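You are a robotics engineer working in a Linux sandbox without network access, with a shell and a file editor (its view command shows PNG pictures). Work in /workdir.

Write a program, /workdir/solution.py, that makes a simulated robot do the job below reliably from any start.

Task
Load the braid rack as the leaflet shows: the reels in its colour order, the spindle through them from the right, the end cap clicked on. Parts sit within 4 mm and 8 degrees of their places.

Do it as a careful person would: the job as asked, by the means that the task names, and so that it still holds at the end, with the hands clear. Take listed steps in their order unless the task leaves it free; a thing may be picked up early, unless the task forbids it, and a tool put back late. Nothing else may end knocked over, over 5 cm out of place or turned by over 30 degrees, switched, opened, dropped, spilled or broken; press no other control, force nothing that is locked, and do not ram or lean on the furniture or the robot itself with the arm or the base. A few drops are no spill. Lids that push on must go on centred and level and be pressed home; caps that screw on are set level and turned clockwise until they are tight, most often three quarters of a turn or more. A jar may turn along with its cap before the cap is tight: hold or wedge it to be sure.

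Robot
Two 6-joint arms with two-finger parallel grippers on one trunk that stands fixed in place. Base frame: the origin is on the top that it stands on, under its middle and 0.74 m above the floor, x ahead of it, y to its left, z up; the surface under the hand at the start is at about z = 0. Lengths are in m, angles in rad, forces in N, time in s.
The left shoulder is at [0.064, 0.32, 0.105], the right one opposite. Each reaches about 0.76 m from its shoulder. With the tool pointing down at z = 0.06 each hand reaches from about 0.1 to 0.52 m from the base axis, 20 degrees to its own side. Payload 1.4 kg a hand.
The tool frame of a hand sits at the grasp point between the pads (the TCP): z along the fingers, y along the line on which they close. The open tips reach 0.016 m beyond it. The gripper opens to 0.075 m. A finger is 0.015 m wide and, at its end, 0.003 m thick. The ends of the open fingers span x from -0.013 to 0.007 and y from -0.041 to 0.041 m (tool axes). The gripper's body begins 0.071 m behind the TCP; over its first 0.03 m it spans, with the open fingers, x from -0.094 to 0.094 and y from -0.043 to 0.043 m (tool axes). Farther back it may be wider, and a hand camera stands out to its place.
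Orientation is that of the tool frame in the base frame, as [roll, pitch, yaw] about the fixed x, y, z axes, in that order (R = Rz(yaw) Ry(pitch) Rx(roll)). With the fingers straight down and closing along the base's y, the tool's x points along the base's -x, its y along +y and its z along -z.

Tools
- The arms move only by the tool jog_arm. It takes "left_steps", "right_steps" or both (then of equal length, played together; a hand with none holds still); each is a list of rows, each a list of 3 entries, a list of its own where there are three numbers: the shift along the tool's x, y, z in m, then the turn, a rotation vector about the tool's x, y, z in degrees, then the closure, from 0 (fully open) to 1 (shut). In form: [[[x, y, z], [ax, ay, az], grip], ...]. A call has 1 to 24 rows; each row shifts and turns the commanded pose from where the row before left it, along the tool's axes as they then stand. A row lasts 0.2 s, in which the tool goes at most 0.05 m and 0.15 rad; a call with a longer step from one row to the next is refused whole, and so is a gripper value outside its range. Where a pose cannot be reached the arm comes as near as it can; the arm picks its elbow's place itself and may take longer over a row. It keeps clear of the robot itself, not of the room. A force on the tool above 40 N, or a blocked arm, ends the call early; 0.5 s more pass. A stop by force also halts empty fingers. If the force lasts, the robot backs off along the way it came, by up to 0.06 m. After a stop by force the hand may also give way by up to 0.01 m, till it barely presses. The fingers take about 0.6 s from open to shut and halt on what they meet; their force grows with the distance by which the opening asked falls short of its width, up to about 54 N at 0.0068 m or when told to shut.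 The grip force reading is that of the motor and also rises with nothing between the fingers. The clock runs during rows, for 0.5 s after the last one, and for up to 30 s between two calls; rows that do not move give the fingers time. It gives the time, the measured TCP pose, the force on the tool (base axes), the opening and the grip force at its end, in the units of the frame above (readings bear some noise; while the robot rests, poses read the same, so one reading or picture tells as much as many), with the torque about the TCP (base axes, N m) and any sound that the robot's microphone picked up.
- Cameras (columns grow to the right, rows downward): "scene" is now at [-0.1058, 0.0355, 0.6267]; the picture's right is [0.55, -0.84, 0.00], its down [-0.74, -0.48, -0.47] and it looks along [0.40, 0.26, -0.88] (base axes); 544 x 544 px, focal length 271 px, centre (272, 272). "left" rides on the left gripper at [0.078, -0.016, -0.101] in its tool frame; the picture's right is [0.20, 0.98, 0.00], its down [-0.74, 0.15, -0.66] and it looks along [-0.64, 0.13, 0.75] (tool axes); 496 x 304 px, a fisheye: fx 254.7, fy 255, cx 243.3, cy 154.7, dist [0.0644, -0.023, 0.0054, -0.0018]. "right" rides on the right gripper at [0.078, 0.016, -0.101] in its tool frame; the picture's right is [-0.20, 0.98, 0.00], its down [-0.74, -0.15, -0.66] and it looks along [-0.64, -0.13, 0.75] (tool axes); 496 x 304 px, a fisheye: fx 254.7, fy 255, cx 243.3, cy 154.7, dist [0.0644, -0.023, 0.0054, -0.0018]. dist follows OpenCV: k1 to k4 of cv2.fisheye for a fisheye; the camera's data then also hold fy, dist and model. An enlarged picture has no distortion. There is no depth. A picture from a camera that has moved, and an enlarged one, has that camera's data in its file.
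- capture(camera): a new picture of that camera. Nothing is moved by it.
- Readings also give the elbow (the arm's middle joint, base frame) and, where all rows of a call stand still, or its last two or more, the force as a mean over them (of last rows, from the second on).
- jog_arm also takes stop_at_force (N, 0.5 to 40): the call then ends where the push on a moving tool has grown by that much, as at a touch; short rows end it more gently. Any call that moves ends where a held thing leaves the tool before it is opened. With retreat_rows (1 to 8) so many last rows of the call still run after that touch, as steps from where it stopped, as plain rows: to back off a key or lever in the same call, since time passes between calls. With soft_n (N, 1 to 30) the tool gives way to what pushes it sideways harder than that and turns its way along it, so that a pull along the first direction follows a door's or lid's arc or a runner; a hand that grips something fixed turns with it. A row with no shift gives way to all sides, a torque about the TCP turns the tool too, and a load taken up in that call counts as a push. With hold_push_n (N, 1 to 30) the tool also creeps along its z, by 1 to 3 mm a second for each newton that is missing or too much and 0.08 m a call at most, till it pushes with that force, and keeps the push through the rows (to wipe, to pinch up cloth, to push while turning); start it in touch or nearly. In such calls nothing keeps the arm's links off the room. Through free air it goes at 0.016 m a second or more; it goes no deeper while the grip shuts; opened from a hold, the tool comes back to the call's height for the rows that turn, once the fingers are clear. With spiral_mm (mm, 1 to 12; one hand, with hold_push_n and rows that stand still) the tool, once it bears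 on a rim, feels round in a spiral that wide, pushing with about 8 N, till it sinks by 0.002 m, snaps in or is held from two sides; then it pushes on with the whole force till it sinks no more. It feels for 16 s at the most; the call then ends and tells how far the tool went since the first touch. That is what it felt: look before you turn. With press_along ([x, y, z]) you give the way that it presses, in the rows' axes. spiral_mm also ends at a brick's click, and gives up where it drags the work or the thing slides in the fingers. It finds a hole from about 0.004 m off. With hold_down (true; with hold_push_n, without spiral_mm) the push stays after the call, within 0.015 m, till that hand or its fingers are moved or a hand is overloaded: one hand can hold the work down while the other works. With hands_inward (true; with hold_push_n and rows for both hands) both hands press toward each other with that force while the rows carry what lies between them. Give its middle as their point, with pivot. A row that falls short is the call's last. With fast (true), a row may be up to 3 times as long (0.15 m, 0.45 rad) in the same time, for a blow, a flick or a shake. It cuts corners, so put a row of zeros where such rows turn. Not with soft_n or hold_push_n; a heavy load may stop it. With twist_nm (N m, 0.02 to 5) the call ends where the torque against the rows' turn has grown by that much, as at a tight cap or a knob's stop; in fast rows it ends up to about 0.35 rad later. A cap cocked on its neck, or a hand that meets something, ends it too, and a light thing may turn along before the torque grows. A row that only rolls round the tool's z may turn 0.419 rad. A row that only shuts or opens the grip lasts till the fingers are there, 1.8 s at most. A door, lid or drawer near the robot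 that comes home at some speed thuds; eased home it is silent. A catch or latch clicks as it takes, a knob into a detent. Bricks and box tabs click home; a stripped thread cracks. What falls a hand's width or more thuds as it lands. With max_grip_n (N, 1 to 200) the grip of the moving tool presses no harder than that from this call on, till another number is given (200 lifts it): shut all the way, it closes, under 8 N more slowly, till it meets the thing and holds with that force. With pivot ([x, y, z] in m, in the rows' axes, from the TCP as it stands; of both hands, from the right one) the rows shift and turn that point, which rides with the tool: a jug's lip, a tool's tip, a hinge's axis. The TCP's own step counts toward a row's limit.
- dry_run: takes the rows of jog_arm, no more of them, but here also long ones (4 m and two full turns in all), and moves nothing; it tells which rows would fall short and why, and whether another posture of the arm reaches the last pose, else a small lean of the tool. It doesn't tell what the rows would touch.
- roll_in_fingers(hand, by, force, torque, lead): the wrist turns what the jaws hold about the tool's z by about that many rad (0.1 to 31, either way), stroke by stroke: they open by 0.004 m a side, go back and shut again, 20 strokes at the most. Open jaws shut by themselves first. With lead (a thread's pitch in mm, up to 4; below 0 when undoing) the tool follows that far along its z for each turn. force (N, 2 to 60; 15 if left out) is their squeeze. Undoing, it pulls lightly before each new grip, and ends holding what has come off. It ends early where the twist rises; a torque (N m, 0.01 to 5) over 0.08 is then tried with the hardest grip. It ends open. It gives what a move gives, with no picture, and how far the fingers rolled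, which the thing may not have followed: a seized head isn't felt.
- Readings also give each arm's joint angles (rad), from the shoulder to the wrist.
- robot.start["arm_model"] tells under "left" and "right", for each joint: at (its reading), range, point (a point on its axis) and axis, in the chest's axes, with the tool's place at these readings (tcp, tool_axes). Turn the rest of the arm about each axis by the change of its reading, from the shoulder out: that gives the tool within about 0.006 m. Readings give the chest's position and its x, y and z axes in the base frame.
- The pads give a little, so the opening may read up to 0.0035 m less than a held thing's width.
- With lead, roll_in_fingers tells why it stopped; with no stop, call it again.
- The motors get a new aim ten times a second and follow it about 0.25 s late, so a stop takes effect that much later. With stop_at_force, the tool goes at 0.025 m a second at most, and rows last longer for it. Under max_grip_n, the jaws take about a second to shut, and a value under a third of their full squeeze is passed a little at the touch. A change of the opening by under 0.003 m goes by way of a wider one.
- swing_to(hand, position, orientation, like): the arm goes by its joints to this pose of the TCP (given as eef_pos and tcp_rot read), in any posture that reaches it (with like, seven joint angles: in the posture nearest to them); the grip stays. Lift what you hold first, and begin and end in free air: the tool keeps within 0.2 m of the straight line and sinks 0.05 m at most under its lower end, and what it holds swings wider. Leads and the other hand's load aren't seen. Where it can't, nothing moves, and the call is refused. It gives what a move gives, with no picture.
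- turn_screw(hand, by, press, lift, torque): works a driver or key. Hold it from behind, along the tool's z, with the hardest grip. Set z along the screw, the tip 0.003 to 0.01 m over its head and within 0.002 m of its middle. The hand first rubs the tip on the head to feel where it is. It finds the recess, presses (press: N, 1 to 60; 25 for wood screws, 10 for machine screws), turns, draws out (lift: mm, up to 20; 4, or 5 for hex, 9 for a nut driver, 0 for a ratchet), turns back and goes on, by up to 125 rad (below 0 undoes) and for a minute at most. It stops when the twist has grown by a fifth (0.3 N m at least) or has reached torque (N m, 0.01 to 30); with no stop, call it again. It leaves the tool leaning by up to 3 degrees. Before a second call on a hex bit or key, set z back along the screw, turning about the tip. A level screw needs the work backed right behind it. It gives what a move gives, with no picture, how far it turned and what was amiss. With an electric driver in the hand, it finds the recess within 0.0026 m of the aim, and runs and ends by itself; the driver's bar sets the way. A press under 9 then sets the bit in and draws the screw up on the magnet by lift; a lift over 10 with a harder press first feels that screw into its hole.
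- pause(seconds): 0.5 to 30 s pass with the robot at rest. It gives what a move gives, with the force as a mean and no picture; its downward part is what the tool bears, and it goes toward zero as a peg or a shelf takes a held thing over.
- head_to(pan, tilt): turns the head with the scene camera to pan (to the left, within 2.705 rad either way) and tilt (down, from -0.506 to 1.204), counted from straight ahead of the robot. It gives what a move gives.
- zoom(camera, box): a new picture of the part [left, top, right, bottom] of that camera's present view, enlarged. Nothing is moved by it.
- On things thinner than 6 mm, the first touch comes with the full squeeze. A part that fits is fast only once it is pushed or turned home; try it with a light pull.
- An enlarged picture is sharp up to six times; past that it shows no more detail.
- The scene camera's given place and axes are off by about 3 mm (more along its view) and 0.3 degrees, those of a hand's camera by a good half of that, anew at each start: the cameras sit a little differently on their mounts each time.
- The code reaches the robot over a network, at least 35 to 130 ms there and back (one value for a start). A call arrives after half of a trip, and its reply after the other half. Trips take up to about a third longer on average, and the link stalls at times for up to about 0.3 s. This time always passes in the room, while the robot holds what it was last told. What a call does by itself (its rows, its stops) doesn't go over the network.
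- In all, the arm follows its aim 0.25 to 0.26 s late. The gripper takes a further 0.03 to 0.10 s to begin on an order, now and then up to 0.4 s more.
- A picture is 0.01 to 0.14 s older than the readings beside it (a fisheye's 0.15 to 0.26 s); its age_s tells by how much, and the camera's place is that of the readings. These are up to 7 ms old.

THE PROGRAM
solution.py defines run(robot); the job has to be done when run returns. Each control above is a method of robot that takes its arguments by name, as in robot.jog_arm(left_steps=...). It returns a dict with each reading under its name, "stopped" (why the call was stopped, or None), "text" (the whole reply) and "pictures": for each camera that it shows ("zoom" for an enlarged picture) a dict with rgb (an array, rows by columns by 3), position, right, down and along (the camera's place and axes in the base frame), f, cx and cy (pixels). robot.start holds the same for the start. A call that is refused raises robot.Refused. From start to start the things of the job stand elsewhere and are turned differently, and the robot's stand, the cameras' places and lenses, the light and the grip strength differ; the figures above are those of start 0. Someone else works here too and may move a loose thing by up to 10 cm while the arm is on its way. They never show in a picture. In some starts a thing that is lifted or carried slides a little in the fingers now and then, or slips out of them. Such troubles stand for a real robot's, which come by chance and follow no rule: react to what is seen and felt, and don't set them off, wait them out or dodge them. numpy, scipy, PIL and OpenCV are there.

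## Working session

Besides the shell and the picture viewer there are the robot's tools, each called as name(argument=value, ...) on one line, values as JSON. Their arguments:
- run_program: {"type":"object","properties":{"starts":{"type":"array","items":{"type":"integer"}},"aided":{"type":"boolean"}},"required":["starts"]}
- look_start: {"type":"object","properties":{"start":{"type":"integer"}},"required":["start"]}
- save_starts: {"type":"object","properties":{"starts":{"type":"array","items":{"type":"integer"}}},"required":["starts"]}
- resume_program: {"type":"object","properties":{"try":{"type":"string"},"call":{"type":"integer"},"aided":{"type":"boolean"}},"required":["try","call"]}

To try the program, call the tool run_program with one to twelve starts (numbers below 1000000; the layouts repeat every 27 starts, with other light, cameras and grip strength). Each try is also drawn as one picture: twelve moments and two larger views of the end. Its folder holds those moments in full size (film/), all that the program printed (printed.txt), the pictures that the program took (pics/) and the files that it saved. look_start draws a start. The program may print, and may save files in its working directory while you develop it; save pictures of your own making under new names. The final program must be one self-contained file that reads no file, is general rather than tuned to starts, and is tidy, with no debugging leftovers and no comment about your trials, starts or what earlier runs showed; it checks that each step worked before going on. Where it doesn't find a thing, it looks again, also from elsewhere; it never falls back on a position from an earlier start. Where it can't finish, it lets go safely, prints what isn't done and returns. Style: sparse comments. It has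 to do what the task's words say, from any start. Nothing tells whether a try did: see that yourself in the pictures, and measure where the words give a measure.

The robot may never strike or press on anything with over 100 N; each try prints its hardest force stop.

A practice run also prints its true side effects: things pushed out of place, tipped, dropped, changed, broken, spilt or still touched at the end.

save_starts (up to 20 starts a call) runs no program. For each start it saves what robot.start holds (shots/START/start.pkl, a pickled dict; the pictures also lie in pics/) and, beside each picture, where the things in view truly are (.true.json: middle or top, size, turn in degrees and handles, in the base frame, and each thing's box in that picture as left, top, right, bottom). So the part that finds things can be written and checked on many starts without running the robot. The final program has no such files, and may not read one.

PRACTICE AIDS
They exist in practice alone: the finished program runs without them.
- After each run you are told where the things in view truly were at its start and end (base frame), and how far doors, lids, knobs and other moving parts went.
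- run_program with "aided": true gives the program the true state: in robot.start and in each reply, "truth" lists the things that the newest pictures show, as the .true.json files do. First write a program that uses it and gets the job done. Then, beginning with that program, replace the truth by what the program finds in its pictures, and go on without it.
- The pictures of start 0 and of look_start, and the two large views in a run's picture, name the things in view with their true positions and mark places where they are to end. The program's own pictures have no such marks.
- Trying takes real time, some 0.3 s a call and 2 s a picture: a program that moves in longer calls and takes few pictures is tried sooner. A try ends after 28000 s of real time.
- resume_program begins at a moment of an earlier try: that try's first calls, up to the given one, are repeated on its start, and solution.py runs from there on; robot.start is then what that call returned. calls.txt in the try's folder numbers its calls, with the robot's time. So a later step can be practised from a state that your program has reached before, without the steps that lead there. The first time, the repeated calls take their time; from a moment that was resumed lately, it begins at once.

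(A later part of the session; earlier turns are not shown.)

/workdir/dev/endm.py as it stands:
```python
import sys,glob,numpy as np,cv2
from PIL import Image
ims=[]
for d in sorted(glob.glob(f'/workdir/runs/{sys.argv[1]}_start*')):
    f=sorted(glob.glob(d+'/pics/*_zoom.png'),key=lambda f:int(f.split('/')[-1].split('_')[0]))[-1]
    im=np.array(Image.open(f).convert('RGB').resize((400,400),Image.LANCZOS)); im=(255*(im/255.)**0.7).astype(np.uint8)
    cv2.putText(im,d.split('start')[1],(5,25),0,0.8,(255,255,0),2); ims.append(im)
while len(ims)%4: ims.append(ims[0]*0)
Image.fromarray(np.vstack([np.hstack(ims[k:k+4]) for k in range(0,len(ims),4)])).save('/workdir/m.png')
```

View /workdir/m.png

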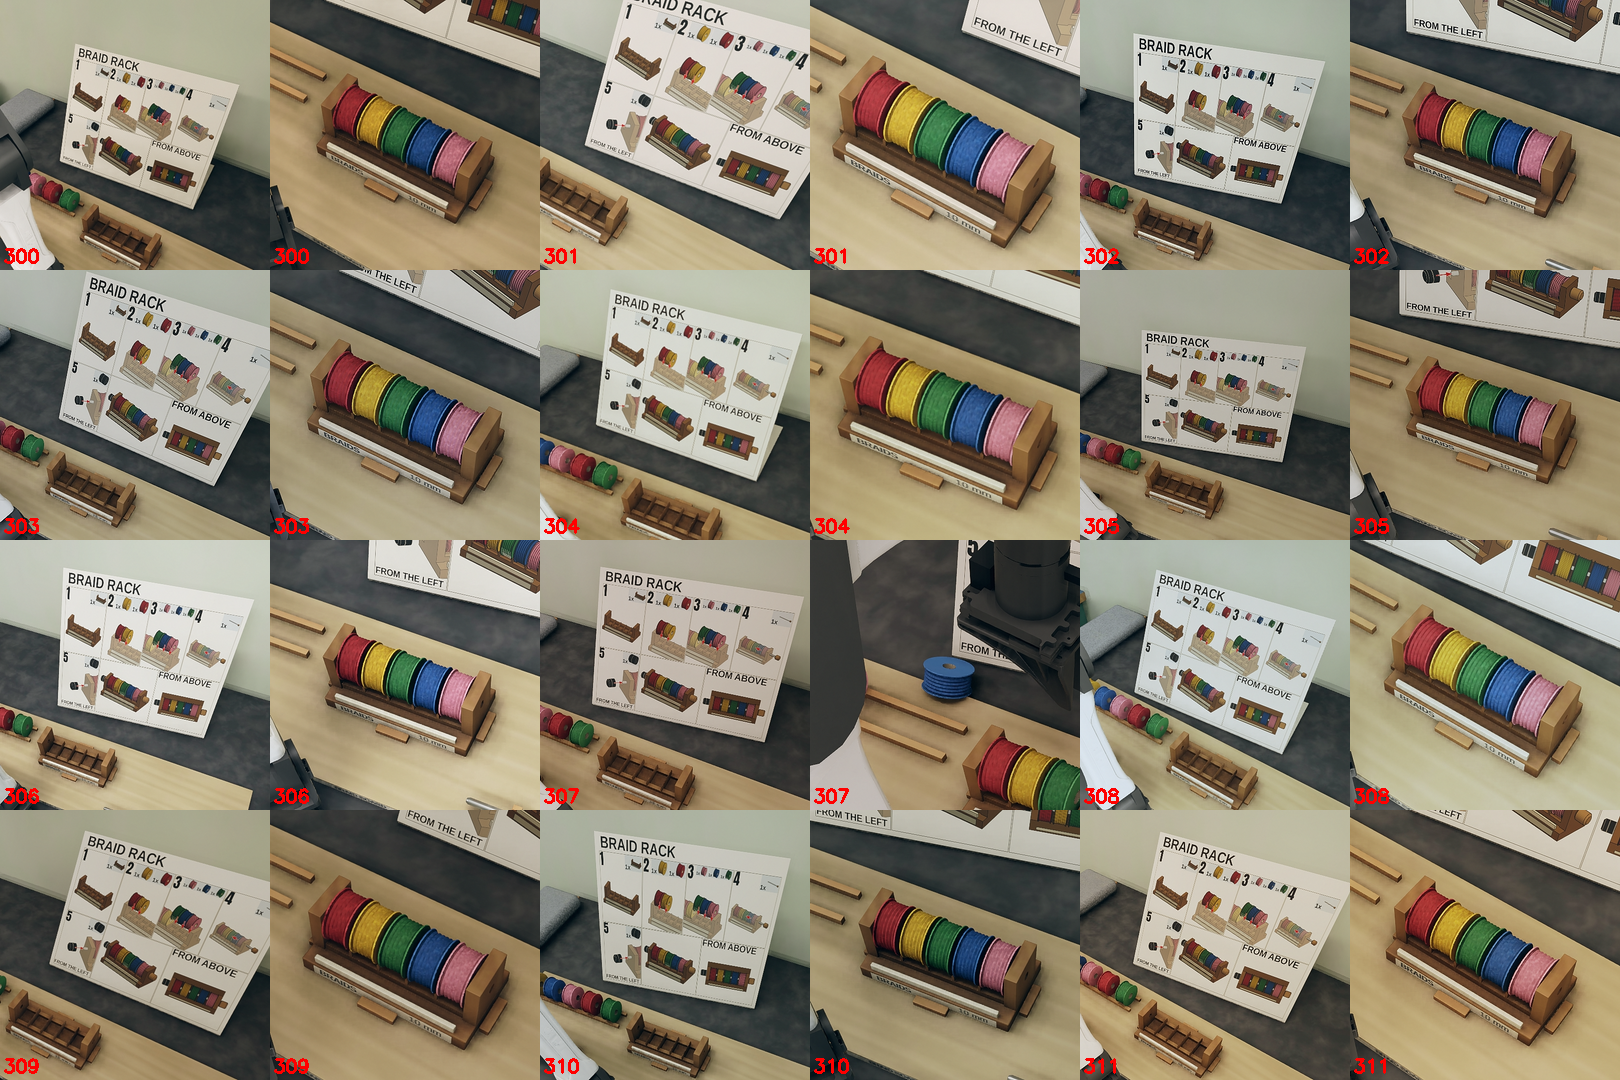

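```bash
cd /workdir; cat dev/p1_geom.py dev/p2_vision.py
```

```text
"""Loads the braid rack: reels in the leaflet's order, spindle from the right, end cap from the left."""
import collections
import contextlib
import itertools
import re

import cv2
import numpy as np
from scipy import ndimage
from scipy.linalg import block_diag
from scipy.optimize import lsq_linear
from scipy.spatial import ConvexHull
from scipy.spatial.transform import Rotation

MM = 0.001
DEG = np.pi / 180
EX, EY, EZ = np.eye(3)


# ---------------------------------------------------------------- frames

def unit(v):
    return v / (np.linalg.norm(v, axis=-1, keepdims=True) + 1e-12)


def rot(v):
    return cv2.Rodrigues(np.asarray(v, float))[0]


def rotvec(R):
    return Rotation.from_matrix(R).as_rotvec()


def frame(p=(0, 0, 0), R=None):
    T = np.eye(4)
    T[:3, 3] = p
    if R is not None:
        T[:3, :3] = R
    return T


def inv(T):
    return frame(-T[:3, :3].T @ T[:3, 3], T[:3, :3].T)


def apply(T, P):
    return np.asarray(P) @ T[:3, :3].T + T[:3, 3]


def shifted(T, d):
    return frame(T[:3, 3] + d, T[:3, :3])


def nudged(T, x):
    """T moved by a shift and a rotation vector given in its own axes."""
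    return T @ frame(x[:3], rot(x[3:]))


def offset(A, B):
    D = inv(A) @ B
    return np.r_[D[:3, 3], rotvec(D[:3, :3])]


def axis_frame(p, axis, up=EZ):
    """Frame with y along the axis and z as near to up as can be."""
    y = unit(np.asarray(axis, float))
    x = np.cross(y, up)
    x = unit(x if np.linalg.norm(x) > 0.05 else np.cross(y, EY))
    return frame(p, np.c_[x, y, np.cross(x, y)])


def raised(T, height):
    return shifted(T, EZ * height)


def along(T, distance):
    return shifted(T, T[:3, 1] * distance)


def between(a, b):
    return np.arccos(np.clip(a @ b, -1, 1))


def spread(shift_mm, turn_deg):
    """Covariance of a pose, in its own axes."""
    return np.diag(np.square(np.r_[np.ones(3) * shift_mm * MM, np.ones(3) * turn_deg * DEG]))


# ---------------------------------------------------------------- shapes

class Shape:
    """Edges to look for and convex solids that hide them; lengths are given in mm."""

    def __init__(self):
        self.creases = np.zeros((0, 13))
        self.barrels = []
        self.solids = []

    def solid(self, corners):
        planes = ConvexHull(np.asarray(corners, float) * MM).equations
        self.solids.append(np.unique(planes.round(6), axis=0))

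    def crease(self, P, tangent, n1, n2, radius=0.0):
        parts = [np.broadcast_to(a, P.shape) for a in (P * MM, tangent, n1, n2)]
        self.creases = np.r_[self.creases, np.c_[(*parts, np.full(len(P), radius * MM))]]

    def line(self, a, b, n1, n2, radius=0.0, count=None):
        a, b = np.array(a, float), np.array(b, float)
        n = count or max(1, round(np.linalg.norm(b - a) / 4))
        s = (np.arange(n)[:, None] + 0.5) / n
        self.crease(a + s * (b - a), unit(b - a), unit(np.array(n1, float)), unit(np.array(n2, float)), radius)

    def box(self, xs, ys, zs, radius=0.0, upright=True):
        """A box that stands on something: its top and upright edges."""
        self.solid(list(itertools.product(xs, ys, zs)))
        x0, x1, y0, y1 = min(xs) + radius, max(xs) - radius, min(ys) + radius, max(ys) - radius
        top = zs[1] - radius
        for x, n in ((x0, -EX), (x1, EX)):
            self.line((x, y0, top), (x, y1, top), n, EZ, radius)
        for y, n in ((y0, -EY), (y1, EY)):
            self.line((x0, y, top), (x1, y, top), n, EZ, radius)
            for x, m in ((x0, -EX), (x1, EX)) if upright else ():
                self.line((x, y, zs[0] + 2), (x, y, top), n, m, radius)

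    def ring(self, y, r, n1, n2, count=32, centre=(0, 0, 0)):
        """A circle about y; n1 and n2 are the (radial, axial) normals of the faces that meet in it."""
        a = (np.arange(count) + 0.5) * 2 * np.pi / count
        out = np.c_[np.cos(a), 0 * a, np.sin(a)]
        self.crease(out * r + EY * y + centre, np.cross(out, EY),
                    unit(out * n1[0] + EY * n1[1]), unit(out * n2[0] + EY * n2[1]))

    def barrel(self, ys, rs, count=0):
        """A cylinder or cone about y, with so many points on each of its two outlines."""
        a = np.arange(16) * np.pi / 8
        self.solid([(r * np.cos(t), y, r * np.sin(t)) for y, r in zip(ys, rs) for t in a])
        if count:
            s = (np.arange(count) + 0.5) / count
            self.barrels.append((np.interp(s, (0, 1), ys) * MM, np.interp(s, (0, 1), rs) * MM,
                                 (rs[1] - rs[0]) / (ys[1] - ys[0])))

    def edges(self, eye):
        """Points and tangents of the edges that face an eye, and which of them face it at all."""
        P, tangent, n1, n2, radius = np.split(self.creases, (3, 6, 9, 12), axis=1)
        sight = unit(eye - P)
        f1, f2 = (n1 * sight).sum(1), (n2 * sight).sum(1)
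        side = unit(np.cross(tangent, sight))
        side *= np.sign((side * (n1 + n2)).sum(1))[:, None]
        P = P + radius * np.where((f1 * f2 < 0)[:, None], side, unit(n1 + n2))
        points, tangents, facing = [P], [tangent], [np.maximum(f1, f2) > 0.03]
        far = np.hypot(eye[0], eye[2]) + 1e-9
        for y, r, slope in self.barrels:
            c = (r + slope * (eye[1] - y)) / far
            for sign in (-1, 1):
                a = np.arctan2(eye[2], eye[0]) + sign * np.arccos(np.clip(c, -1, 1))
                out = np.c_[np.cos(a), 0 * a, np.sin(a)]
                points.append(out * r[:, None] + EY * y[:, None])
                tangents.append(unit(EY + slope * out))
                facing.append(np.abs(c) < 0.98)
        return np.vstack(points), np.vstack(tangents), np.hstack(facing)

    def hides(self, eye, P, margin=-0.3 * MM):
        """Which points lie behind the solids, these being grown by the margin."""
        hidden = np.zeros(len(P), bool)
        for planes in self.solids:
            a = planes[:, :3] @ eye + planes[:, 3] - margin
            b = (P - eye) @ planes[:, :3].T
            t = -a / np.where(np.abs(b) < 1e-12, 1e-12, b)
            enter = np.where(b < 0, t, 0).max(1).clip(0)
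            leave = np.where(b >= 0, t, 1).min(1).clip(None, 1)
            hidden |= enter < leave
        return hidden

    def distance(self, P, most=15 * MM):
        P = P[((P > self.creases[:, :3].min(0) - most) & (P < self.creases[:, :3].max(0) + most)).all(1)]
        return min((P @ planes[:, :3].T + planes[:, 3]).max(1).min(initial=most) for planes in self.solids)

    def heights(self, T):
        return apply(T, self.creases[:, :3])[:, 2]

    def corners(self):
        """The corners of a box round the shape."""
        P = self.creases[:, :3]
        return np.array(list(itertools.product(*zip(P.min(0), P.max(0)))))


# Parts have their axis along y; the rack's origin is under its middle, the others' at their middles.
RACK_HALF, RACK_INSIDE, POCKET_PITCH = 90 * MM, 76 * MM, 31 * MM
AXIS_HEIGHT, REEL_RADIUS, REEL_HALF = 45.3 * MM, 26.5 * MM, 13 * MM
SPINDLE_HALF, KNOB_LENGTH, CAP_HALF = 109 * MM, 24 * MM, 12 * MM
SPINDLE_HOME, CAP_HOME = SPINDLE_HALF - KNOB_LENGTH - RACK_HALF, 103 * MM


def rack_shape():
    s = Shape()
    s.box((-45.3, 45.3), (-90, 90), (0, 15), 0.8)
    s.box((-42.6, -37.5), (-76, 76), (15, 24), 0.5, upright=False)
    for k in (-1, 1):
        s.box((-26, 26), (k * 76, k * 90), (15, 68), 0.8)
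        for y, n in ((90, k), (76, -k)):
            s.ring(k * y, 4.5, (0, n), (0, n), 16, (0, 0, 46.6))
        s.box((k * 16, k * 24), (-76, 76), (15, 24), upright=False)
        s.box((k * 45.8, k * 56.1), (-20, 20), (0, 6.7), 0.8, upright=False)
        s.box((-20, 20), (k * 90.6, k * 101.1), (0, 6.7), 0.8, upright=False)
    for y in np.arange(-1.5, 2) * POCKET_PITCH / MM:
        s.solid([(x, y + d, z) for x in (-24, 24) for d, z in ((-1.5, 15), (1.5, 15), (-1.5, 31), (1.5, 31), (0, 35))])
        s.line((-24, y, 35.1), (24, y, 35.1), (0, 1, 1), (0, -1, 1))
    return s


def reel_shape():
    s = Shape()
    for k in (-1, 1):
        s.ring(k * 12.9, 26.5, (1, 0), (0, k), 48)
        s.ring(k * 11.45, 26.5, (1, 0), (0, -k), 48)
        s.ring(k * 12.9, 7, (0, k), (0, k), 16)
        s.barrel((k * 11.45, k * 12.9), (26.5, 26.5))
    s.barrel((-11.45, 11.45), (24.9, 24.9), 6)
    return s


def cap_shape():
    s = Shape()
    s.barrel((-12, -11), (11, 12))
    s.barrel((-11, 9), (12, 12), 10)
    s.barrel((9, 12), (12, 9), 2)
    s.ring(-12, 5.2, (0, -1), (0, -1), 12)
    s.ring(-12, 11, (0, -1), (1, -1))
    s.ring(-11, 12, (1, 0), (1, -1))
    s.ring(9, 12, (1, 0), (1, 1))
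    s.ring(12, 9, (0, 1), (1, 1))
    return s


def spindle_shape():
    s = Shape()
    s.barrel((-109, -106), (8, 12), 2)
    s.barrel((-106, -86.7), (12, 12), 8)
    s.barrel((-86.7, -85.2), (12, 10.6))
    s.barrel((-85.2, 106.5), (3.95, 3.95), 40)
    s.barrel((106.5, 109), (3.95, 2.4), 2)
    s.ring(-109, 8, (0, -1), (3, -4), 12)
    s.ring(-106, 12, (1, 0), (3, -4), 36)
    s.ring(-86.7, 12, (1, 0), (1, 1), 36)
    s.ring(106.5, 3.95, (1, 0), (5, 3), 28)
    s.ring(109, 2.4, (0, 1), (5, 3), 8)
    return s


def blocks(*boxes):
    s = Shape()
    for box in boxes:
        s.box(*box)
    return s


def hand_shape(gap):
    """The fingers and the gripper's body, in the tool frame."""
    s = Shape()
    for k in (-1, 1):
        def at(x, thick, z):
            return x, k * (gap / MM / 2 + thick), z
        out = k * EY
        s.line(at(-8, 0, 14), at(-42.5, 1.3, -28), -out, (-1, 0, 1), count=14)
        s.line(at(-4.4, 0, 16), at(5.2, 0, 16), -out, EZ, count=3)
        s.line(at(6.7, 0.5, 16), at(6.7, 2.5, 16), EZ, EX, count=2)
        s.line(at(6.7, 3.1, 14), at(7, 7.5, -11.3), out, EX, count=10)
        s.line(at(7, 7.5, -11.3), at(7.3, 23.4, -50), out, EX, count=12)
        knee = [at(6.7, 1, -11.3), at(6.7, 7.2, -11.3), at(-28, 1.2, -11.3), at(-28, 3, -11.3)]
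        s.solid(knee + [at(x, t, 15.7) for x in (-5.9, 6.4) for t in (0.3, 2.5)])
        s.solid(knee + [at(x, t, -64) for x in (-70, 7) for t in (2, 24)] + [at(7, 23, -50)])
    s.solid(list(itertools.product((-94, 12), (-48, 48), (-140, -63))))
    return s


RACK, REEL, CAP, SPINDLE = rack_shape(), reel_shape(), cap_shape(), spindle_shape()

# What the parts are laid out on, in their frames.
RAILS = blocks(*(((16 * k, 24 * k), (-28, 28), (-29, -21)) for k in (-1, 1)))
CAP_REST = blocks(((-16, 16), (-10, 10), (-21, -8)))
SPINDLE_RESTS = blocks(*(((-16, 16), (50 * k, 60 * k), (-25, 3)) for k in (-1, 1)))


# ---------------------------------------------------------------- fitting shapes to pictures

class View:
    """A picture without distortion, its camera's pose and the things that stand in the way."""

    def __init__(self, picture, source='scene'):
        self.picture, self.source = picture, source
        self.f, self.centre = picture['f'], np.array([picture['cx'], picture['cy']]) - 0.5
        axes = np.c_[picture['right'], picture['down'], picture['along']]
        self.pose = frame(picture['position'], Rotation.from_matrix(axes).as_matrix())
        self.rgb = np.asarray(picture['rgb'])
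        self.size = len(self.rgb)
        self.smooth = cv2.GaussianBlur(self.rgb.astype(np.float32), (0, 0), 0.7)
        self.screens = []
        self._maps = None

    def shrunk(self, factor):
        size = round(self.size * min(factor, 1))
        picture = dict(self.picture, rgb=cv2.resize(self.rgb, (size, size), interpolation=cv2.INTER_AREA))
        view = View(dict(picture, **{k: picture[k] * size / self.size for k in ('f', 'cx', 'cy')}), self.source)
        view.pose, view.screens = self.pose, self.screens
        return view

    def pixel(self, X):
        C = apply(inv(self.pose), X)
        return self.centre + self.f * C[..., :2] / np.maximum(C[..., 2:], 1e-3)

    def ray(self, uv):
        d = (np.asarray(uv, float) - self.centre) / self.f
        return unit(np.concatenate([d, np.ones_like(d[..., :1])], -1) @ self.pose[:3, :3].T)

    def outline(self, shape, T, border=4):
        """The shape's edge points that show: their places in its frame, their pixels and their normals."""
        eye = apply(inv(T), self.pose[:3, 3])
        P, tangent, seen = shape.edges(eye)
        X = apply(T, P)
        uv = self.pixel(X)
        run = self.pixel(apply(T, P + tangent * 1e-4)) - uv
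        depth = (X - self.pose[:3, 3]) @ self.pose[:3, 2]
        seen &= (uv.min(1) > border) & (uv.max(1) < self.size - 1 - border) & (depth > 0.02)
        seen &= np.linalg.norm(run, axis=1) * depth > 0.15e-4 * self.f
        k = np.flatnonzero(seen)
        k = k[~shape.hides(eye, P[k])]
        for other, pose, margin in self.screens:
            back = inv(pose)
            k = k[~other.hides(apply(back, self.pose[:3, 3]), apply(back, X[k]), margin)]
        return P[k], uv[k], unit(run[k]) @ [[0, 1], [-1, 0]]

    def nearest_edges(self, uv, normal, reach):
        """For each point, the distance along its normal to the likeliest edge, and that edge's strength."""
        steps = np.arange(-int(reach) - 3, int(reach) + 4)
        line = uv[:, None] + steps[:, None] * normal[:, None]
        side = (normal @ [[0, 1], [-1, 0]])[:, None]
        profile = sum(sample(self.smooth, line + s * side) for s in (-3, -1.5, 0, 1.5, 3)) / 5
        level = ndimage.uniform_filter1d(profile.mean(2), 7, axis=1)[:, 1:-1]
        g = contrast(profile[:, 2:] - profile[:, :-2], level)
        left, mid, right = g[:, :-2], g[:, 1:-1], g[:, 2:]
        at = steps[2:-2] + 0.5 * (right - left) / np.maximum(2 * mid - left - right, 1e-6)
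        strength = mid ** 2 / (mid ** 2 + 0.07 ** 2)
        merit = np.where((mid >= left) & (mid > right), strength * np.sqrt(mid) * np.exp(-(at / reach) ** 2), 0)
        best = (np.arange(len(uv)), merit.argmax(1))
        found = merit[best] > 0
        return np.where(found, at[best], 0), np.where(found, strength[best], 0)

    def edge_maps(self):
        """Blurred edge strength at half size, for eight directions."""
        if self._maps is None:
            half = cv2.resize(self.smooth, None, fx=0.5, fy=0.5, interpolation=cv2.INTER_AREA)
            gx, gy = (cv2.Sobel(half, cv2.CV_32F, *d) / 4 for d in ((1, 0), (0, 1)))
            level = cv2.blur(half.mean(2), (5, 5))
            g = np.array([contrast(gx * np.cos(a) + gy * np.sin(a), level) for a in np.arange(8) * np.pi / 8])
            top = g.max(0)
            g = top ** 2 / (top ** 2 + 0.15 ** 2) * (g / (top + 1e-6)) ** 6
            self._maps = [cv2.GaussianBlur(m, (0, 0), 1.2) - 0.7 * cv2.GaussianBlur(m, (0, 0), 6) for m in g]
        return self._maps

    def best_shifts(self, uv, normal, reach, count):
        """The shifts in pixels that lay an outline best on the picture's edges, with their merit."""
        r = int(reach / 2) + 1
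        maps = [np.pad(m, r + 1) for m in self.edge_maps()]
        bins = np.round(np.arctan2(normal[:, 1], normal[:, 0]) * 8 / np.pi).astype(int) % 8
        total = np.zeros((2 * r + 1, 2 * r + 1))
        for (u, v), b in zip(np.round((uv - 0.5) / 2).astype(int) + 1, bins):
            total += maps[b][v:v + 2 * r + 1, u:u + 2 * r + 1]
        peaks = np.argwhere(total == ndimage.maximum_filter(total, 5))
        peaks = sorted(peaks, key=lambda p: -total[tuple(p)])[:count]
        return [(total[tuple(p)] / np.sqrt(len(uv) + 20), 2.0 * (p[::-1] - r)) for p in peaks]


def sample(image, uv):
    uv = uv.astype(np.float32)
    return cv2.remap(image, uv[..., 0], uv[..., 1], cv2.INTER_LINEAR, borderMode=cv2.BORDER_REPLICATE)


def contrast(step, level):
    grey = step.mean(-1, keepdims=True)
    return np.sqrt(grey[..., 0] ** 2 + 2 * np.square(step - grey).sum(-1)) / (level + 40)


class Fit:
    """A shape's pose as a picture shows it; support counts the edge points that were found where they belong."""

    def __init__(self, pose, info, support, points, surprise):
        self.pose, self.info, self.support, self.surprise = pose, info, support, surprise
        self.share = support / max(points, 1)
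        self.merit = support * self.share * (1 - min(surprise / 200, 0.5))


def edge_equations(view, shape, T, reach):
    P, uv, normal = view.outline(shape, T)
    if len(P) == 0:
        return np.zeros((0, 6)), np.zeros(0), np.zeros(0)
    gap, strength = view.nearest_edges(uv, normal, reach)
    M = inv(view.pose) @ T
    C = apply(M, P)
    g = np.c_[normal, -(normal * C[:, :2]).sum(1) / C[:, 2]] * view.f / C[:, 2:] @ M[:3, :3]
    return np.c_[g, np.cross(P, g)], gap, strength


def refine(shape, view, T, guess, doubt, reaches=(8, 6, 4, 3, 2.5, 2.5)):
    """Moves a pose from T till the shape's edges lie on the picture's; doubt is the guess's covariance."""
    trust = np.linalg.inv(doubt)
    for reach in reaches:
        J, gap, strength = edge_equations(view, shape, T, reach)
        pull, x, width = offset(T, guess), np.zeros(6), max(0.3 * reach, 0.7)
        for _ in range(4):
            w = strength / (1 + ((gap - J @ x) / width) ** 2) ** 2 / (2 * width) ** 2
            info = J.T @ (J * w[:, None])
            x = np.linalg.solve(info + trust, J.T @ (w * gap) + trust @ pull)
        T = nudged(T, x)
    support = (strength * np.exp(-0.5 * (gap - J @ x) ** 2)).sum()
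    return Fit(T, info, support, len(gap), offset(guess, T) @ trust @ offset(guess, T))


def search(shape, view, guesses, doubt, samples=12, keep=4, kicks=4):
    """The best fit within the doubt of any of the guesses."""
    rng, trials = np.random.default_rng(0), []
    eye, root = view.pose[:3, 3], np.linalg.cholesky(doubt)
    for guess in guesses:
        far = np.linalg.norm(guess[:3, 3] - eye)
        reach = min(4 + 3 * np.sqrt(np.linalg.eigvalsh(doubt[:3, :3])[-1]) * view.f / far, 0.4 * view.size)
        for k in range(samples):
            T = nudged(guess, root @ rng.normal(size=6) * (k > 0))
            T[:3, 3] = eye + unit(guess[:3, 3] - eye) * np.linalg.norm(T[:3, 3] - eye)
            _, uv, normal = view.outline(shape, T)
            for merit, shift in view.best_shifts(uv, normal, reach, 2) if len(uv) >= 12 else ():
                middle = uv.mean(0)
                trials.append((merit, shifted(T, (view.ray(middle + shift) - view.ray(middle)) * far), guess))
    trials = sorted(trials, key=lambda t: -t[0])[:keep] + [(0, guesses[0], guesses[0])]
    best, guess = max(((refine(shape, view, T, g, doubt), g) for _, T, g in trials), key=lambda f: f[0].merit)
    for _ in range(kicks):
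        loose = np.linalg.cholesky(np.linalg.inv(best.info / (best.support + 1) + np.linalg.inv(doubt)))
        fit = refine(shape, view, nudged(best.pose, loose @ rng.normal(size=6)), guess, doubt, (6, 4, 3, 2.5, 2.5))
        best = max(best, fit, key=lambda f: f.merit)
    return best
```

run_program(starts=[312,313,314,315,316,317,318,319,320,321,322,323])

```text
start 312: the program ran to its end; ended at 617 s after 361 calls; force stops 0; side effects: none; picture: runs/043_start312/film.png
truly, at the start (base frame, m): braid reel middle [0.289, 0.475, 0.041], turned 145.0 degrees; braid reel middle [0.289, 0.64, 0.041], turned 145.0 degrees; braid reel middle [0.289, 0.42, 0.041], turned 145.0 degrees; braid reel middle [0.289, 0.585, 0.041], turned 145.0 degrees; braid reel middle [0.289, 0.53, 0.041], turned 145.0 degrees; steel spindle middle [0.154, 0.025, 0.037], turned -83.0 degrees; end cap middle [0.154, 0.45, 0.033], turned 90.0 degrees; fabric bolt middle [0.414, -0.31, 0.02], turned -89.0 degrees; fabric bolt middle [0.414, 0.81, 0.02], turned -91.0 degrees; braid leaflet middle [0.523, 0.119, 0.133], turned -92.0 degrees
truly, at the end (base frame, m): braid reel middle [0.259, 0.314, 0.057], turned 0.0 degrees; braid reel middle [0.259, 0.283, 0.057], turned -180.0 degrees; braid reel middle [0.259, 0.252, 0.057], turned 0.0 degrees; braid reel middle [0.259, 0.22, 0.057], turned -180.0 degrees; braid reel middle [0.259, 0.189, 0.057], turned 0.0 degrees; steel spindle middle [0.26, 0.246, 0.057], turned 180.0 degrees; end cap middle [0.26, 0.355, 0.057], turned 177.0 degrees; fabric bolt middle [0.414, -0.31, 0.02], turned -89.0 degrees; braid rack middle [0.259, 0.251, 0.046], turned -90.0 degrees; braid board middle [0.239,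 0.25, 0.02], turned -90.0 degrees; fabric bolt middle [0.414, 0.81, 0.02], turned -91.0 degrees

start 313: the program ran to its end; ended at 591 s after 341 calls; force stops 0; side effects: none; picture: runs/043_start313/film.png
truly, at the start (base frame, m): braid reel middle [0.289, 0.475, 0.041], turned 145.0 degrees; braid reel middle [0.289, 0.64, 0.041], turned 145.0 degrees; braid reel middle [0.289, 0.42, 0.041], turned 145.0 degrees; braid reel middle [0.289, 0.585, 0.041], turned 145.0 degrees; braid reel middle [0.289, 0.53, 0.041], turned 145.0 degrees; steel spindle middle [0.154, 0.025, 0.037], turned -83.0 degrees; end cap middle [0.154, 0.45, 0.033], turned 90.0 degrees; fabric bolt middle [0.414, -0.31, 0.02], turned -89.0 degrees; braid board middle [0.239, 0.25, 0.02], turned -90.0 degrees; braid rack middle [0.259, 0.25, 0.046], turned -90.0 degrees; fabric bolt middle [0.414, 0.81, 0.02], turned -91.0 degrees
truly, at the end (base frame, m): braid reel middle [0.26, 0.314, 0.057], turned -180.0 degrees; braid reel middle [0.26, 0.283, 0.057], turned 0.0 degrees; braid reel middle [0.26, 0.252, 0.057], turned 180.0 degrees; braid reel middle [0.26, 0.221, 0.057], turned 0.0 degrees; braid reel middle [0.26, 0.189, 0.057], turned 0.0 degrees; steel spindle middle [0.26, 0.246, 0.057], turned -180.0 degrees; end cap middle [0.26, 0.355, 0.057], turned 179.0 degrees; fabric bolt middle [0.414, -0.31, 0.02], turned -89.0 degrees; braid rack middle [0.26, 0.251, 0.046], turned -90.0 degrees; braid board middle [0.239, 0.25, 0.02], turned -90.0 degrees; braid leaflet middle [0.514, 0.346, 0.133], turned -93.0 degrees; fabric bolt middle [0.414, 0.81, 0.02], turned -91.0 degrees

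start 314: the program ran to its end; ended at 598 s after 360 calls; force stops 0; side effects: none; picture: runs/043_start314/film.png
truly, at the start (base frame, m): braid reel middle [0.289, 0.475, 0.041], turned 145.0 degrees; braid reel middle [0.289, 0.64, 0.041], turned 145.0 degrees; braid reel middle [0.289, 0.42, 0.041], turned 145.0 degrees; braid reel middle [0.289, 0.585, 0.041], turned 145.0 degrees; braid reel middle [0.289, 0.53, 0.041], turned 145.0 degrees; steel spindle middle [0.154, 0.025, 0.037], turned -83.0 degrees; end cap middle [0.154, 0.45, 0.033], turned 90.0 degrees; fabric bolt middle [0.414, -0.31, 0.02], turned -89.0 degrees; fabric bolt middle [0.414, 0.81, 0.02], turned -91.0 degrees; braid board middle [0.239, 0.25, 0.02], turned -90.0 degrees; braid rack middle [0.259, 0.25, 0.046], turned -90.0 degrees
truly, at the end (base frame, m): braid reel middle [0.259, 0.314, 0.057], turned -180.0 degrees; braid reel middle [0.259, 0.283, 0.057], turned 0.0 degrees; braid reel middle [0.259, 0.252, 0.057], turned 0.0 degrees; braid reel middle [0.259, 0.221, 0.057], turned -180.0 degrees; braid reel middle [0.259, 0.188, 0.057], turned -180.0 degrees; steel spindle middle [0.258, 0.246, 0.057], turned 180.0 degrees; end cap middle [0.258, 0.355, 0.057], turned 178.0 degrees; fabric bolt middle [0.414, -0.31, 0.02], turned -89.0 degrees; braid rack middle [0.259, 0.251, 0.046], turned -90.0 degrees; braid board middle [0.239, 0.25, 0.02], turned -90.0 degrees; fabric bolt middle [0.414, 0.81, 0.02], turned -91.0 degrees

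start 315: the program ran to its end; ended at 591 s after 366 calls; force stops 0; side effects: none; picture: runs/043_start315/film.png
truly, at the start (base frame, m): braid reel middle [0.289, 0.475, 0.041], turned 145.0 degrees; braid reel middle [0.289, 0.64, 0.041], turned 145.0 degrees; braid reel middle [0.289, 0.42, 0.041], turned 145.0 degrees; braid reel middle [0.289, 0.585, 0.041], turned 145.0 degrees; braid reel middle [0.289, 0.53, 0.041], turned 145.0 degrees; steel spindle middle [0.154, 0.025, 0.037], turned -83.0 degrees; end cap middle [0.154, 0.45, 0.033], turned 90.0 degrees; fabric bolt middle [0.414, -0.31, 0.02], turned -89.0 degrees; fabric bolt middle [0.414, 0.81, 0.02], turned -91.0 degrees; braid board middle [0.239, 0.25, 0.02], turned -90.0 degrees; braid rack middle [0.259, 0.25, 0.046], turned -90.0 degrees
truly, at the end (base frame, m): braid reel middle [0.26, 0.314, 0.057], turned 0.0 degrees; braid reel middle [0.26, 0.283, 0.057], turned -180.0 degrees; braid reel middle [0.26, 0.252, 0.057], turned 0.0 degrees; braid reel middle [0.26, 0.22, 0.057], turned -180.0 degrees; braid reel middle [0.26, 0.189, 0.057], turned 0.0 degrees; steel spindle middle [0.261, 0.246, 0.057], turned 0.0 degrees; end cap middle [0.26, 0.354, 0.057], turned 3.0 degrees; fabric bolt middle [0.414, -0.31, 0.02], turned -89.0 degrees; braid rack middle [0.26, 0.251, 0.046], turned -90.0 degrees; braid board middle [0.239, 0.25, 0.02], turned -90.0 degrees; braid leaflet middle [0.508, 0.34, 0.133], turned -84.0 degrees; fabric bolt middle [0.414, 0.81, 0.02], turned -91.0 degrees

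start 316: the program ran to its end; ended at 629 s after 361 calls; force stops 0; side effects: none; picture: runs/043_start316/film.png
truly, at the start (base frame, m): braid reel middle [0.289, 0.475, 0.041], turned 145.0 degrees; braid reel middle [0.289, 0.64, 0.041], turned 145.0 degrees; braid reel middle [0.289, 0.42, 0.041], turned 145.0 degrees; braid reel middle [0.289, 0.585, 0.041], turned 145.0 degrees; braid reel middle [0.289, 0.53, 0.041], turned 145.0 degrees; steel spindle middle [0.154, 0.025, 0.037], turned -83.0 degrees; end cap middle [0.154, 0.45, 0.033], turned 90.0 degrees; fabric bolt middle [0.414, -0.31, 0.02], turned -89.0 degrees; fabric bolt middle [0.414, 0.81, 0.02], turned -91.0 degrees; braid board middle [0.239, 0.25, 0.02], turned -90.0 degrees; braid rack middle [0.259, 0.25, 0.046], turned -90.0 degrees
truly, at the end (base frame, m): braid reel middle [0.26, 0.314, 0.057], turned -179.0 degrees; braid reel middle [0.26, 0.283, 0.057], turned -180.0 degrees; braid reel middle [0.26, 0.252, 0.057], turned -180.0 degrees; braid reel middle [0.26, 0.221, 0.057], turned 1.0 degrees; braid reel middle [0.26, 0.19, 0.057], turned 0.0 degrees; steel spindle middle [0.261, 0.246, 0.057], turned -180.0 degrees; end cap middle [0.26, 0.354, 0.057], turned 180.0 degrees; fabric bolt middle [0.414, -0.31, 0.02], turned -89.0 degrees; braid rack middle [0.26, 0.251, 0.046], turned -90.0 degrees; braid board middle [0.239, 0.25, 0.02], turned -90.0 degrees; braid leaflet middle [0.513, 0.309, 0.133], turned -101.0 degrees; fabric bolt middle [0.414, 0.81, 0.02], turned -91.0 degrees

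start 317: the program ran to its end; ended at 673 s after 397 calls; force stops 0; side effects: none; picture: runs/043_start317/film.png
truly, at the start (base frame, m): braid reel middle [0.289, 0.475, 0.041], turned 145.0 degrees; braid reel middle [0.289, 0.64, 0.041], turned 145.0 degrees; braid reel middle [0.289, 0.42, 0.041], turned 145.0 degrees; braid reel middle [0.289, 0.585, 0.041], turned 145.0 degrees; braid reel middle [0.289, 0.53, 0.041], turned 145.0 degrees; steel spindle middle [0.154, 0.025, 0.037], turned -83.0 degrees; end cap middle [0.154, 0.45, 0.033], turned 90.0 degrees; fabric bolt middle [0.414, -0.31, 0.02], turned -89.0 degrees; fabric bolt middle [0.414, 0.81, 0.02], turned -91.0 degrees; braid board middle [0.239, 0.25, 0.02], turned -90.0 degrees; braid rack middle [0.259, 0.25, 0.046], turned -90.0 degrees
truly, at the end (base frame, m): braid reel middle [0.26, 0.314, 0.057], turned -180.0 degrees; braid reel middle [0.26, 0.283, 0.057], turned -180.0 degrees; braid reel middle [0.26, 0.252, 0.057], turned -180.0 degrees; braid reel middle [0.26, 0.221, 0.057], turned -180.0 degrees; braid reel middle [0.26, 0.19, 0.057], turned 0.0 degrees; steel spindle middle [0.26, 0.246, 0.057], turned -180.0 degrees; end cap middle [0.259, 0.354, 0.057], turned 1.0 degrees; fabric bolt middle [0.414, -0.31, 0.02], turned -89.0 degrees; braid rack middle [0.26, 0.251, 0.046], turned -90.0 degrees; braid board middle [0.239, 0.25, 0.02], turned -90.0 degrees; fabric bolt middle [0.414, 0.81, 0.02], turned -91.0 degrees; braid leaflet middle [0.557, 0.264, 0.133], turned -92.0 degrees
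Starting over with the pink reel: a move ended early: stopped in row 6 (left hand): the held thing left the tool; the commanded pose is now the measured one
Starting over with the pink reel: a move ended early: stopped in row 9 (left hand): the held thing left the tool; the commanded pose is now the measured one

start 318: the program ran to its end; ended at 648 s after 393 calls; force stops 0; side effects: none; picture: runs/043_start318/film.png
truly, at the start (base frame, m): braid reel middle [0.289, 0.475, 0.041], turned 145.0 degrees; braid reel middle [0.289, 0.64, 0.041], turned 145.0 degrees; braid reel middle [0.289, 0.42, 0.041], turned 145.0 degrees; braid reel middle [0.289, 0.585, 0.041], turned 145.0 degrees; braid reel middle [0.289, 0.53, 0.041], turned 145.0 degrees; steel spindle middle [0.154, 0.025, 0.037], turned -83.0 degrees; end cap middle [0.154, 0.45, 0.033], turned 90.0 degrees; fabric bolt middle [0.414, -0.31, 0.02], turned -89.0 degrees; fabric bolt middle [0.414, 0.81, 0.02], turned -91.0 degrees; braid board middle [0.239, 0.25, 0.02], turned -90.0 degrees; braid rack middle [0.259, 0.25, 0.046], turned -90.0 degrees
truly, at the end (base frame, m): braid reel middle [0.259, 0.314, 0.057], turned -180.0 degrees; braid reel middle [0.259, 0.283, 0.057], turned 0.0 degrees; braid reel middle [0.26, 0.252, 0.057], turned -179.0 degrees; braid reel middle [0.26, 0.221, 0.057], turned -180.0 degrees; braid reel middle [0.26, 0.19, 0.057], turned 0.0 degrees; steel spindle middle [0.259, 0.246, 0.057], turned -180.0 degrees; end cap middle [0.259, 0.355, 0.057], turned 179.0 degrees; fabric bolt middle [0.414, -0.31, 0.02], turned -89.0 degrees; braid rack middle [0.26, 0.251, 0.046], turned -90.0 degrees; braid board middle [0.239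, 0.25, 0.02], turned -90.0 degrees; fabric bolt middle [0.414, 0.81, 0.02], turned -91.0 degrees; braid leaflet middle [0.554, 0.244, 0.133], turned -87.0 degrees

start 319: the program ran to its end; ended at 633 s after 390 calls; force stops 0; side effects: none; picture: runs/043_start319/film.png
truly, at the start (base frame, m): braid reel middle [0.289, 0.475, 0.041], turned 145.0 degrees; braid reel middle [0.289, 0.64, 0.041], turned 145.0 degrees; braid reel middle [0.289, 0.42, 0.041], turned 145.0 degrees; braid reel middle [0.289, 0.585, 0.041], turned 145.0 degrees; braid reel middle [0.289, 0.53, 0.041], turned 145.0 degrees; steel spindle middle [0.154, 0.025, 0.037], turned -83.0 degrees; end cap middle [0.154, 0.45, 0.033], turned 90.0 degrees; fabric bolt middle [0.414, -0.31, 0.02], turned -89.0 degrees; fabric bolt middle [0.414, 0.81, 0.02], turned -91.0 degrees; braid board middle [0.239, 0.25, 0.02], turned -90.0 degrees; braid rack middle [0.259, 0.25, 0.046], turned -90.0 degrees
truly, at the end (base frame, m): braid reel middle [0.259, 0.314, 0.057], turned -180.0 degrees; braid reel middle [0.259, 0.282, 0.057], turned 0.0 degrees; braid reel middle [0.259, 0.252, 0.057], turned -180.0 degrees; braid reel middle [0.259, 0.221, 0.057], turned 0.0 degrees; braid reel middle [0.259, 0.189, 0.057], turned 0.0 degrees; steel spindle middle [0.259, 0.246, 0.057], turned 180.0 degrees; end cap middle [0.26, 0.354, 0.057], turned 0.0 degrees; fabric bolt middle [0.414, -0.31, 0.02], turned -89.0 degrees; braid rack middle [0.259, 0.251, 0.046], turned -90.0 degrees; braid board middle [0.239, 0.25, 0.02], turned -90.0 degrees; braid leaflet middle [0.529, 0.249, 0.133], turned -78.0 degrees; fabric bolt middle [0.414, 0.81, 0.02], turned -91.0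 degrees

start 320: the program ran to its end; ended at 599 s after 351 calls; force stops 0; side effects: none; picture: runs/043_start320/film.png
truly, at the start (base frame, m): braid reel middle [0.289, 0.475, 0.041], turned 145.0 degrees; braid reel middle [0.289, 0.64, 0.041], turned 145.0 degrees; braid reel middle [0.289, 0.42, 0.041], turned 145.0 degrees; braid reel middle [0.289, 0.585, 0.041], turned 145.0 degrees; braid reel middle [0.289, 0.53, 0.041], turned 145.0 degrees; steel spindle middle [0.154, 0.025, 0.037], turned -83.0 degrees; end cap middle [0.154, 0.45, 0.033], turned 90.0 degrees; fabric bolt middle [0.414, -0.31, 0.02], turned -89.0 degrees; braid board middle [0.239, 0.25, 0.02], turned -90.0 degrees; braid rack middle [0.259, 0.25, 0.046], turned -90.0 degrees; fabric bolt middle [0.414, 0.81, 0.02], turned -91.0 degrees
truly, at the end (base frame, m): braid reel middle [0.26, 0.314, 0.057], turned 0.0 degrees; braid reel middle [0.26, 0.283, 0.057], turned 148.0 degrees; braid reel middle [0.26, 0.252, 0.057], turned 180.0 degrees; braid reel middle [0.259, 0.22, 0.057], turned 175.0 degrees; braid reel middle [0.259, 0.188, 0.057], turned 178.0 degrees; steel spindle middle [0.26, 0.245, 0.057], turned 180.0 degrees; end cap middle [0.261, 0.354, 0.057], turned 179.0 degrees; fabric bolt middle [0.414, -0.31, 0.02], turned -89.0 degrees; braid rack middle [0.26, 0.251, 0.046], turned -90.0 degrees; braid board middle [0.239, 0.25, 0.02], turned -90.0 degrees; braid leaflet middle [0.524, 0.237, 0.133], turned -92.0 degrees; fabric bolt middle [0.414, 0.81, 0.02], turned -91.0 degrees

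start 321: the program ran to its end; ended at 590 s after 366 calls; force stops 0; side effects: none; picture: runs/043_start321/film.png
truly, at the start (base frame, m): braid reel middle [0.289, 0.475, 0.041], turned 145.0 degrees; braid reel middle [0.289, 0.64, 0.041], turned 145.0 degrees; braid reel middle [0.289, 0.42, 0.041], turned 145.0 degrees; braid reel middle [0.289, 0.585, 0.041], turned 145.0 degrees; braid reel middle [0.289, 0.53, 0.041], turned 145.0 degrees; steel spindle middle [0.154, 0.025, 0.037], turned -83.0 degrees; end cap middle [0.154, 0.45, 0.033], turned 90.0 degrees; fabric bolt middle [0.414, -0.31, 0.02], turned -89.0 degrees; fabric bolt middle [0.414, 0.81, 0.02], turned -91.0 degrees; braid board middle [0.239, 0.25, 0.02], turned -90.0 degrees; braid rack middle [0.259, 0.25, 0.046], turned -90.0 degrees
truly, at the end (base frame, m): braid reel middle [0.259, 0.314, 0.057], turned 0.0 degrees; braid reel middle [0.259, 0.283, 0.057], turned 0.0 degrees; braid reel middle [0.259, 0.252, 0.057], turned -180.0 degrees; braid reel middle [0.26, 0.221, 0.057], turned -180.0 degrees; braid reel middle [0.26, 0.188, 0.057], turned 0.0 degrees; steel spindle middle [0.259, 0.246, 0.057], turned -180.0 degrees; end cap middle [0.259, 0.355, 0.057], turned 1.0 degrees; fabric bolt middle [0.414, -0.31, 0.02], turned -89.0 degrees; braid rack middle [0.259, 0.251, 0.046], turned -90.0 degrees; braid board middle [0.239, 0.25, 0.02], turned -90.0 degrees; braid leaflet middle [0.523, 0.253, 0.133], turned -77.0 degrees; fabric bolt middle [0.414, 0.81, 0.02], turned -91.0 degrees

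start 322: the program ran to its end; ended at 608 s after 377 calls; force stops 0; side effects: none; picture: runs/043_start322/film.png
truly, at the start (base frame, m): braid reel middle [0.289, 0.475, 0.041], turned 145.0 degrees; braid reel middle [0.289, 0.64, 0.041], turned 145.0 degrees; braid reel middle [0.289, 0.42, 0.041], turned 145.0 degrees; braid reel middle [0.289, 0.585, 0.041], turned 145.0 degrees; braid reel middle [0.289, 0.53, 0.041], turned 145.0 degrees; steel spindle middle [0.154, 0.025, 0.037], turned -83.0 degrees; end cap middle [0.154, 0.45, 0.033], turned 90.0 degrees; fabric bolt middle [0.414, -0.31, 0.02], turned -89.0 degrees; fabric bolt middle [0.414, 0.81, 0.02], turned -91.0 degrees; braid board middle [0.239, 0.25, 0.02], turned -90.0 degrees; braid rack middle [0.259, 0.25, 0.046], turned -90.0 degrees
truly, at the end (base frame, m): braid reel middle [0.259, 0.314, 0.057], turned 0.0 degrees; braid reel middle [0.259, 0.282, 0.057], turned -180.0 degrees; braid reel middle [0.259, 0.252, 0.057], turned -180.0 degrees; braid reel middle [0.259, 0.221, 0.057], turned -180.0 degrees; braid reel middle [0.259, 0.189, 0.057], turned -180.0 degrees; steel spindle middle [0.259, 0.246, 0.057], turned 180.0 degrees; end cap middle [0.26, 0.354, 0.057], turned 179.0 degrees; fabric bolt middle [0.414, -0.31, 0.02], turned -89.0 degrees; braid rack middle [0.259, 0.251, 0.046], turned -90.0 degrees; braid board middle [0.239, 0.25, 0.02], turned -90.0 degrees; braid leaflet middle [0.538, 0.278, 0.133], turned -97.0 degrees; fabric bolt middle [0.414, 0.81, 0.02], turned -91.0 degrees

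start 323: the program ran to its end; ended at 632 s after 374 calls; force stops 0; side effects: none; picture: runs/043_start323/film.png
truly, at the start (base frame, m): braid reel middle [0.289, 0.475, 0.041], turned 145.0 degrees; braid reel middle [0.289, 0.64, 0.041], turned 145.0 degrees; braid reel middle [0.289, 0.42, 0.041], turned 145.0 degrees; braid reel middle [0.289, 0.585, 0.041], turned 145.0 degrees; braid reel middle [0.289, 0.53, 0.041], turned 145.0 degrees; steel spindle middle [0.154, 0.025, 0.037], turned -83.0 degrees; end cap middle [0.154, 0.45, 0.033], turned 90.0 degrees; fabric bolt middle [0.414, -0.31, 0.02], turned -89.0 degrees; fabric bolt middle [0.414, 0.81, 0.02], turned -91.0 degrees; braid board middle [0.239, 0.25, 0.02], turned -90.0 degrees; braid rack middle [0.259, 0.25, 0.046], turned -90.0 degrees; braid leaflet middle [0.531, 0.133, 0.133], turned -85.0 degrees
truly, at the end (base frame, m): braid reel middle [0.259, 0.314, 0.057], turned 0.0 degrees; braid reel middle [0.259, 0.283, 0.057], turned -180.0 degrees; braid reel middle [0.259, 0.252, 0.057], turned -180.0 degrees; braid reel middle [0.259, 0.219, 0.057], turned 0.0 degrees; braid reel middle [0.259, 0.189, 0.057], turned 0.0 degrees; steel spindle middle [0.259, 0.246, 0.057], turned -180.0 degrees; end cap middle [0.259, 0.355, 0.057], turned 4.0 degrees; fabric bolt middle [0.414, -0.31, 0.02], turned -89.0 degrees; braid rack middle [0.259, 0.251, 0.046], turned -90.0 degrees; braid board middle [0.239, 0.25, 0.02], turned -90.0 degrees; fabric bolt middle [0.414, 0.81, 0.02], turned -91.0 degrees
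```

```bash
cd /workdir; python3 dev/t_end.py 043 | head -12; python3 dev/endm.py 043; cmp solution.py runs/043_start320/solution.py && echo same
```

```text
312 rack 0.77 cap 0.88 off mm [ 1.06  0.49 -0.59] tilt 0.6
313 rack 0.77 cap 0.85 off mm [ 0.61  0.54 -0.85] tilt 0.5
314 rack 0.77 cap 0.87 off mm [-0.18  0.53 -0.61] tilt 0.5
315 rack 0.74 cap 0.81 off mm [ 0.83  0.4  -0.75] tilt 1.5
316 rack 0.72 cap 0.68 off mm [-0.4  -0.48 -0.55] tilt 2.8
317 rack 0.72 cap 0.88 off mm [-0.05  0.49 -0.81] tilt 0.6
318 rack 0.73 cap 0.76 off mm [-0.1   0.3  -0.36] tilt 1.5
319 rack 0.72 cap 0.71 off mm [ 0.71  0.06 -0.52] tilt 1.9
320 rack 0.76 cap 0.81 off mm [ 0.45 -0.02 -0.9 ] tilt 1.9
321 rack 0.75 cap 0.86 off mm [-0.41  0.5  -0.59] tilt 0.4
322 rack 0.76 cap 0.87 off mm [ 1.15  0.49 -0.47] tilt 0.5
323 rack 0.75 cap 0.83 off mm [-0.29  0.4  -0.62] tilt 1.4
same
```

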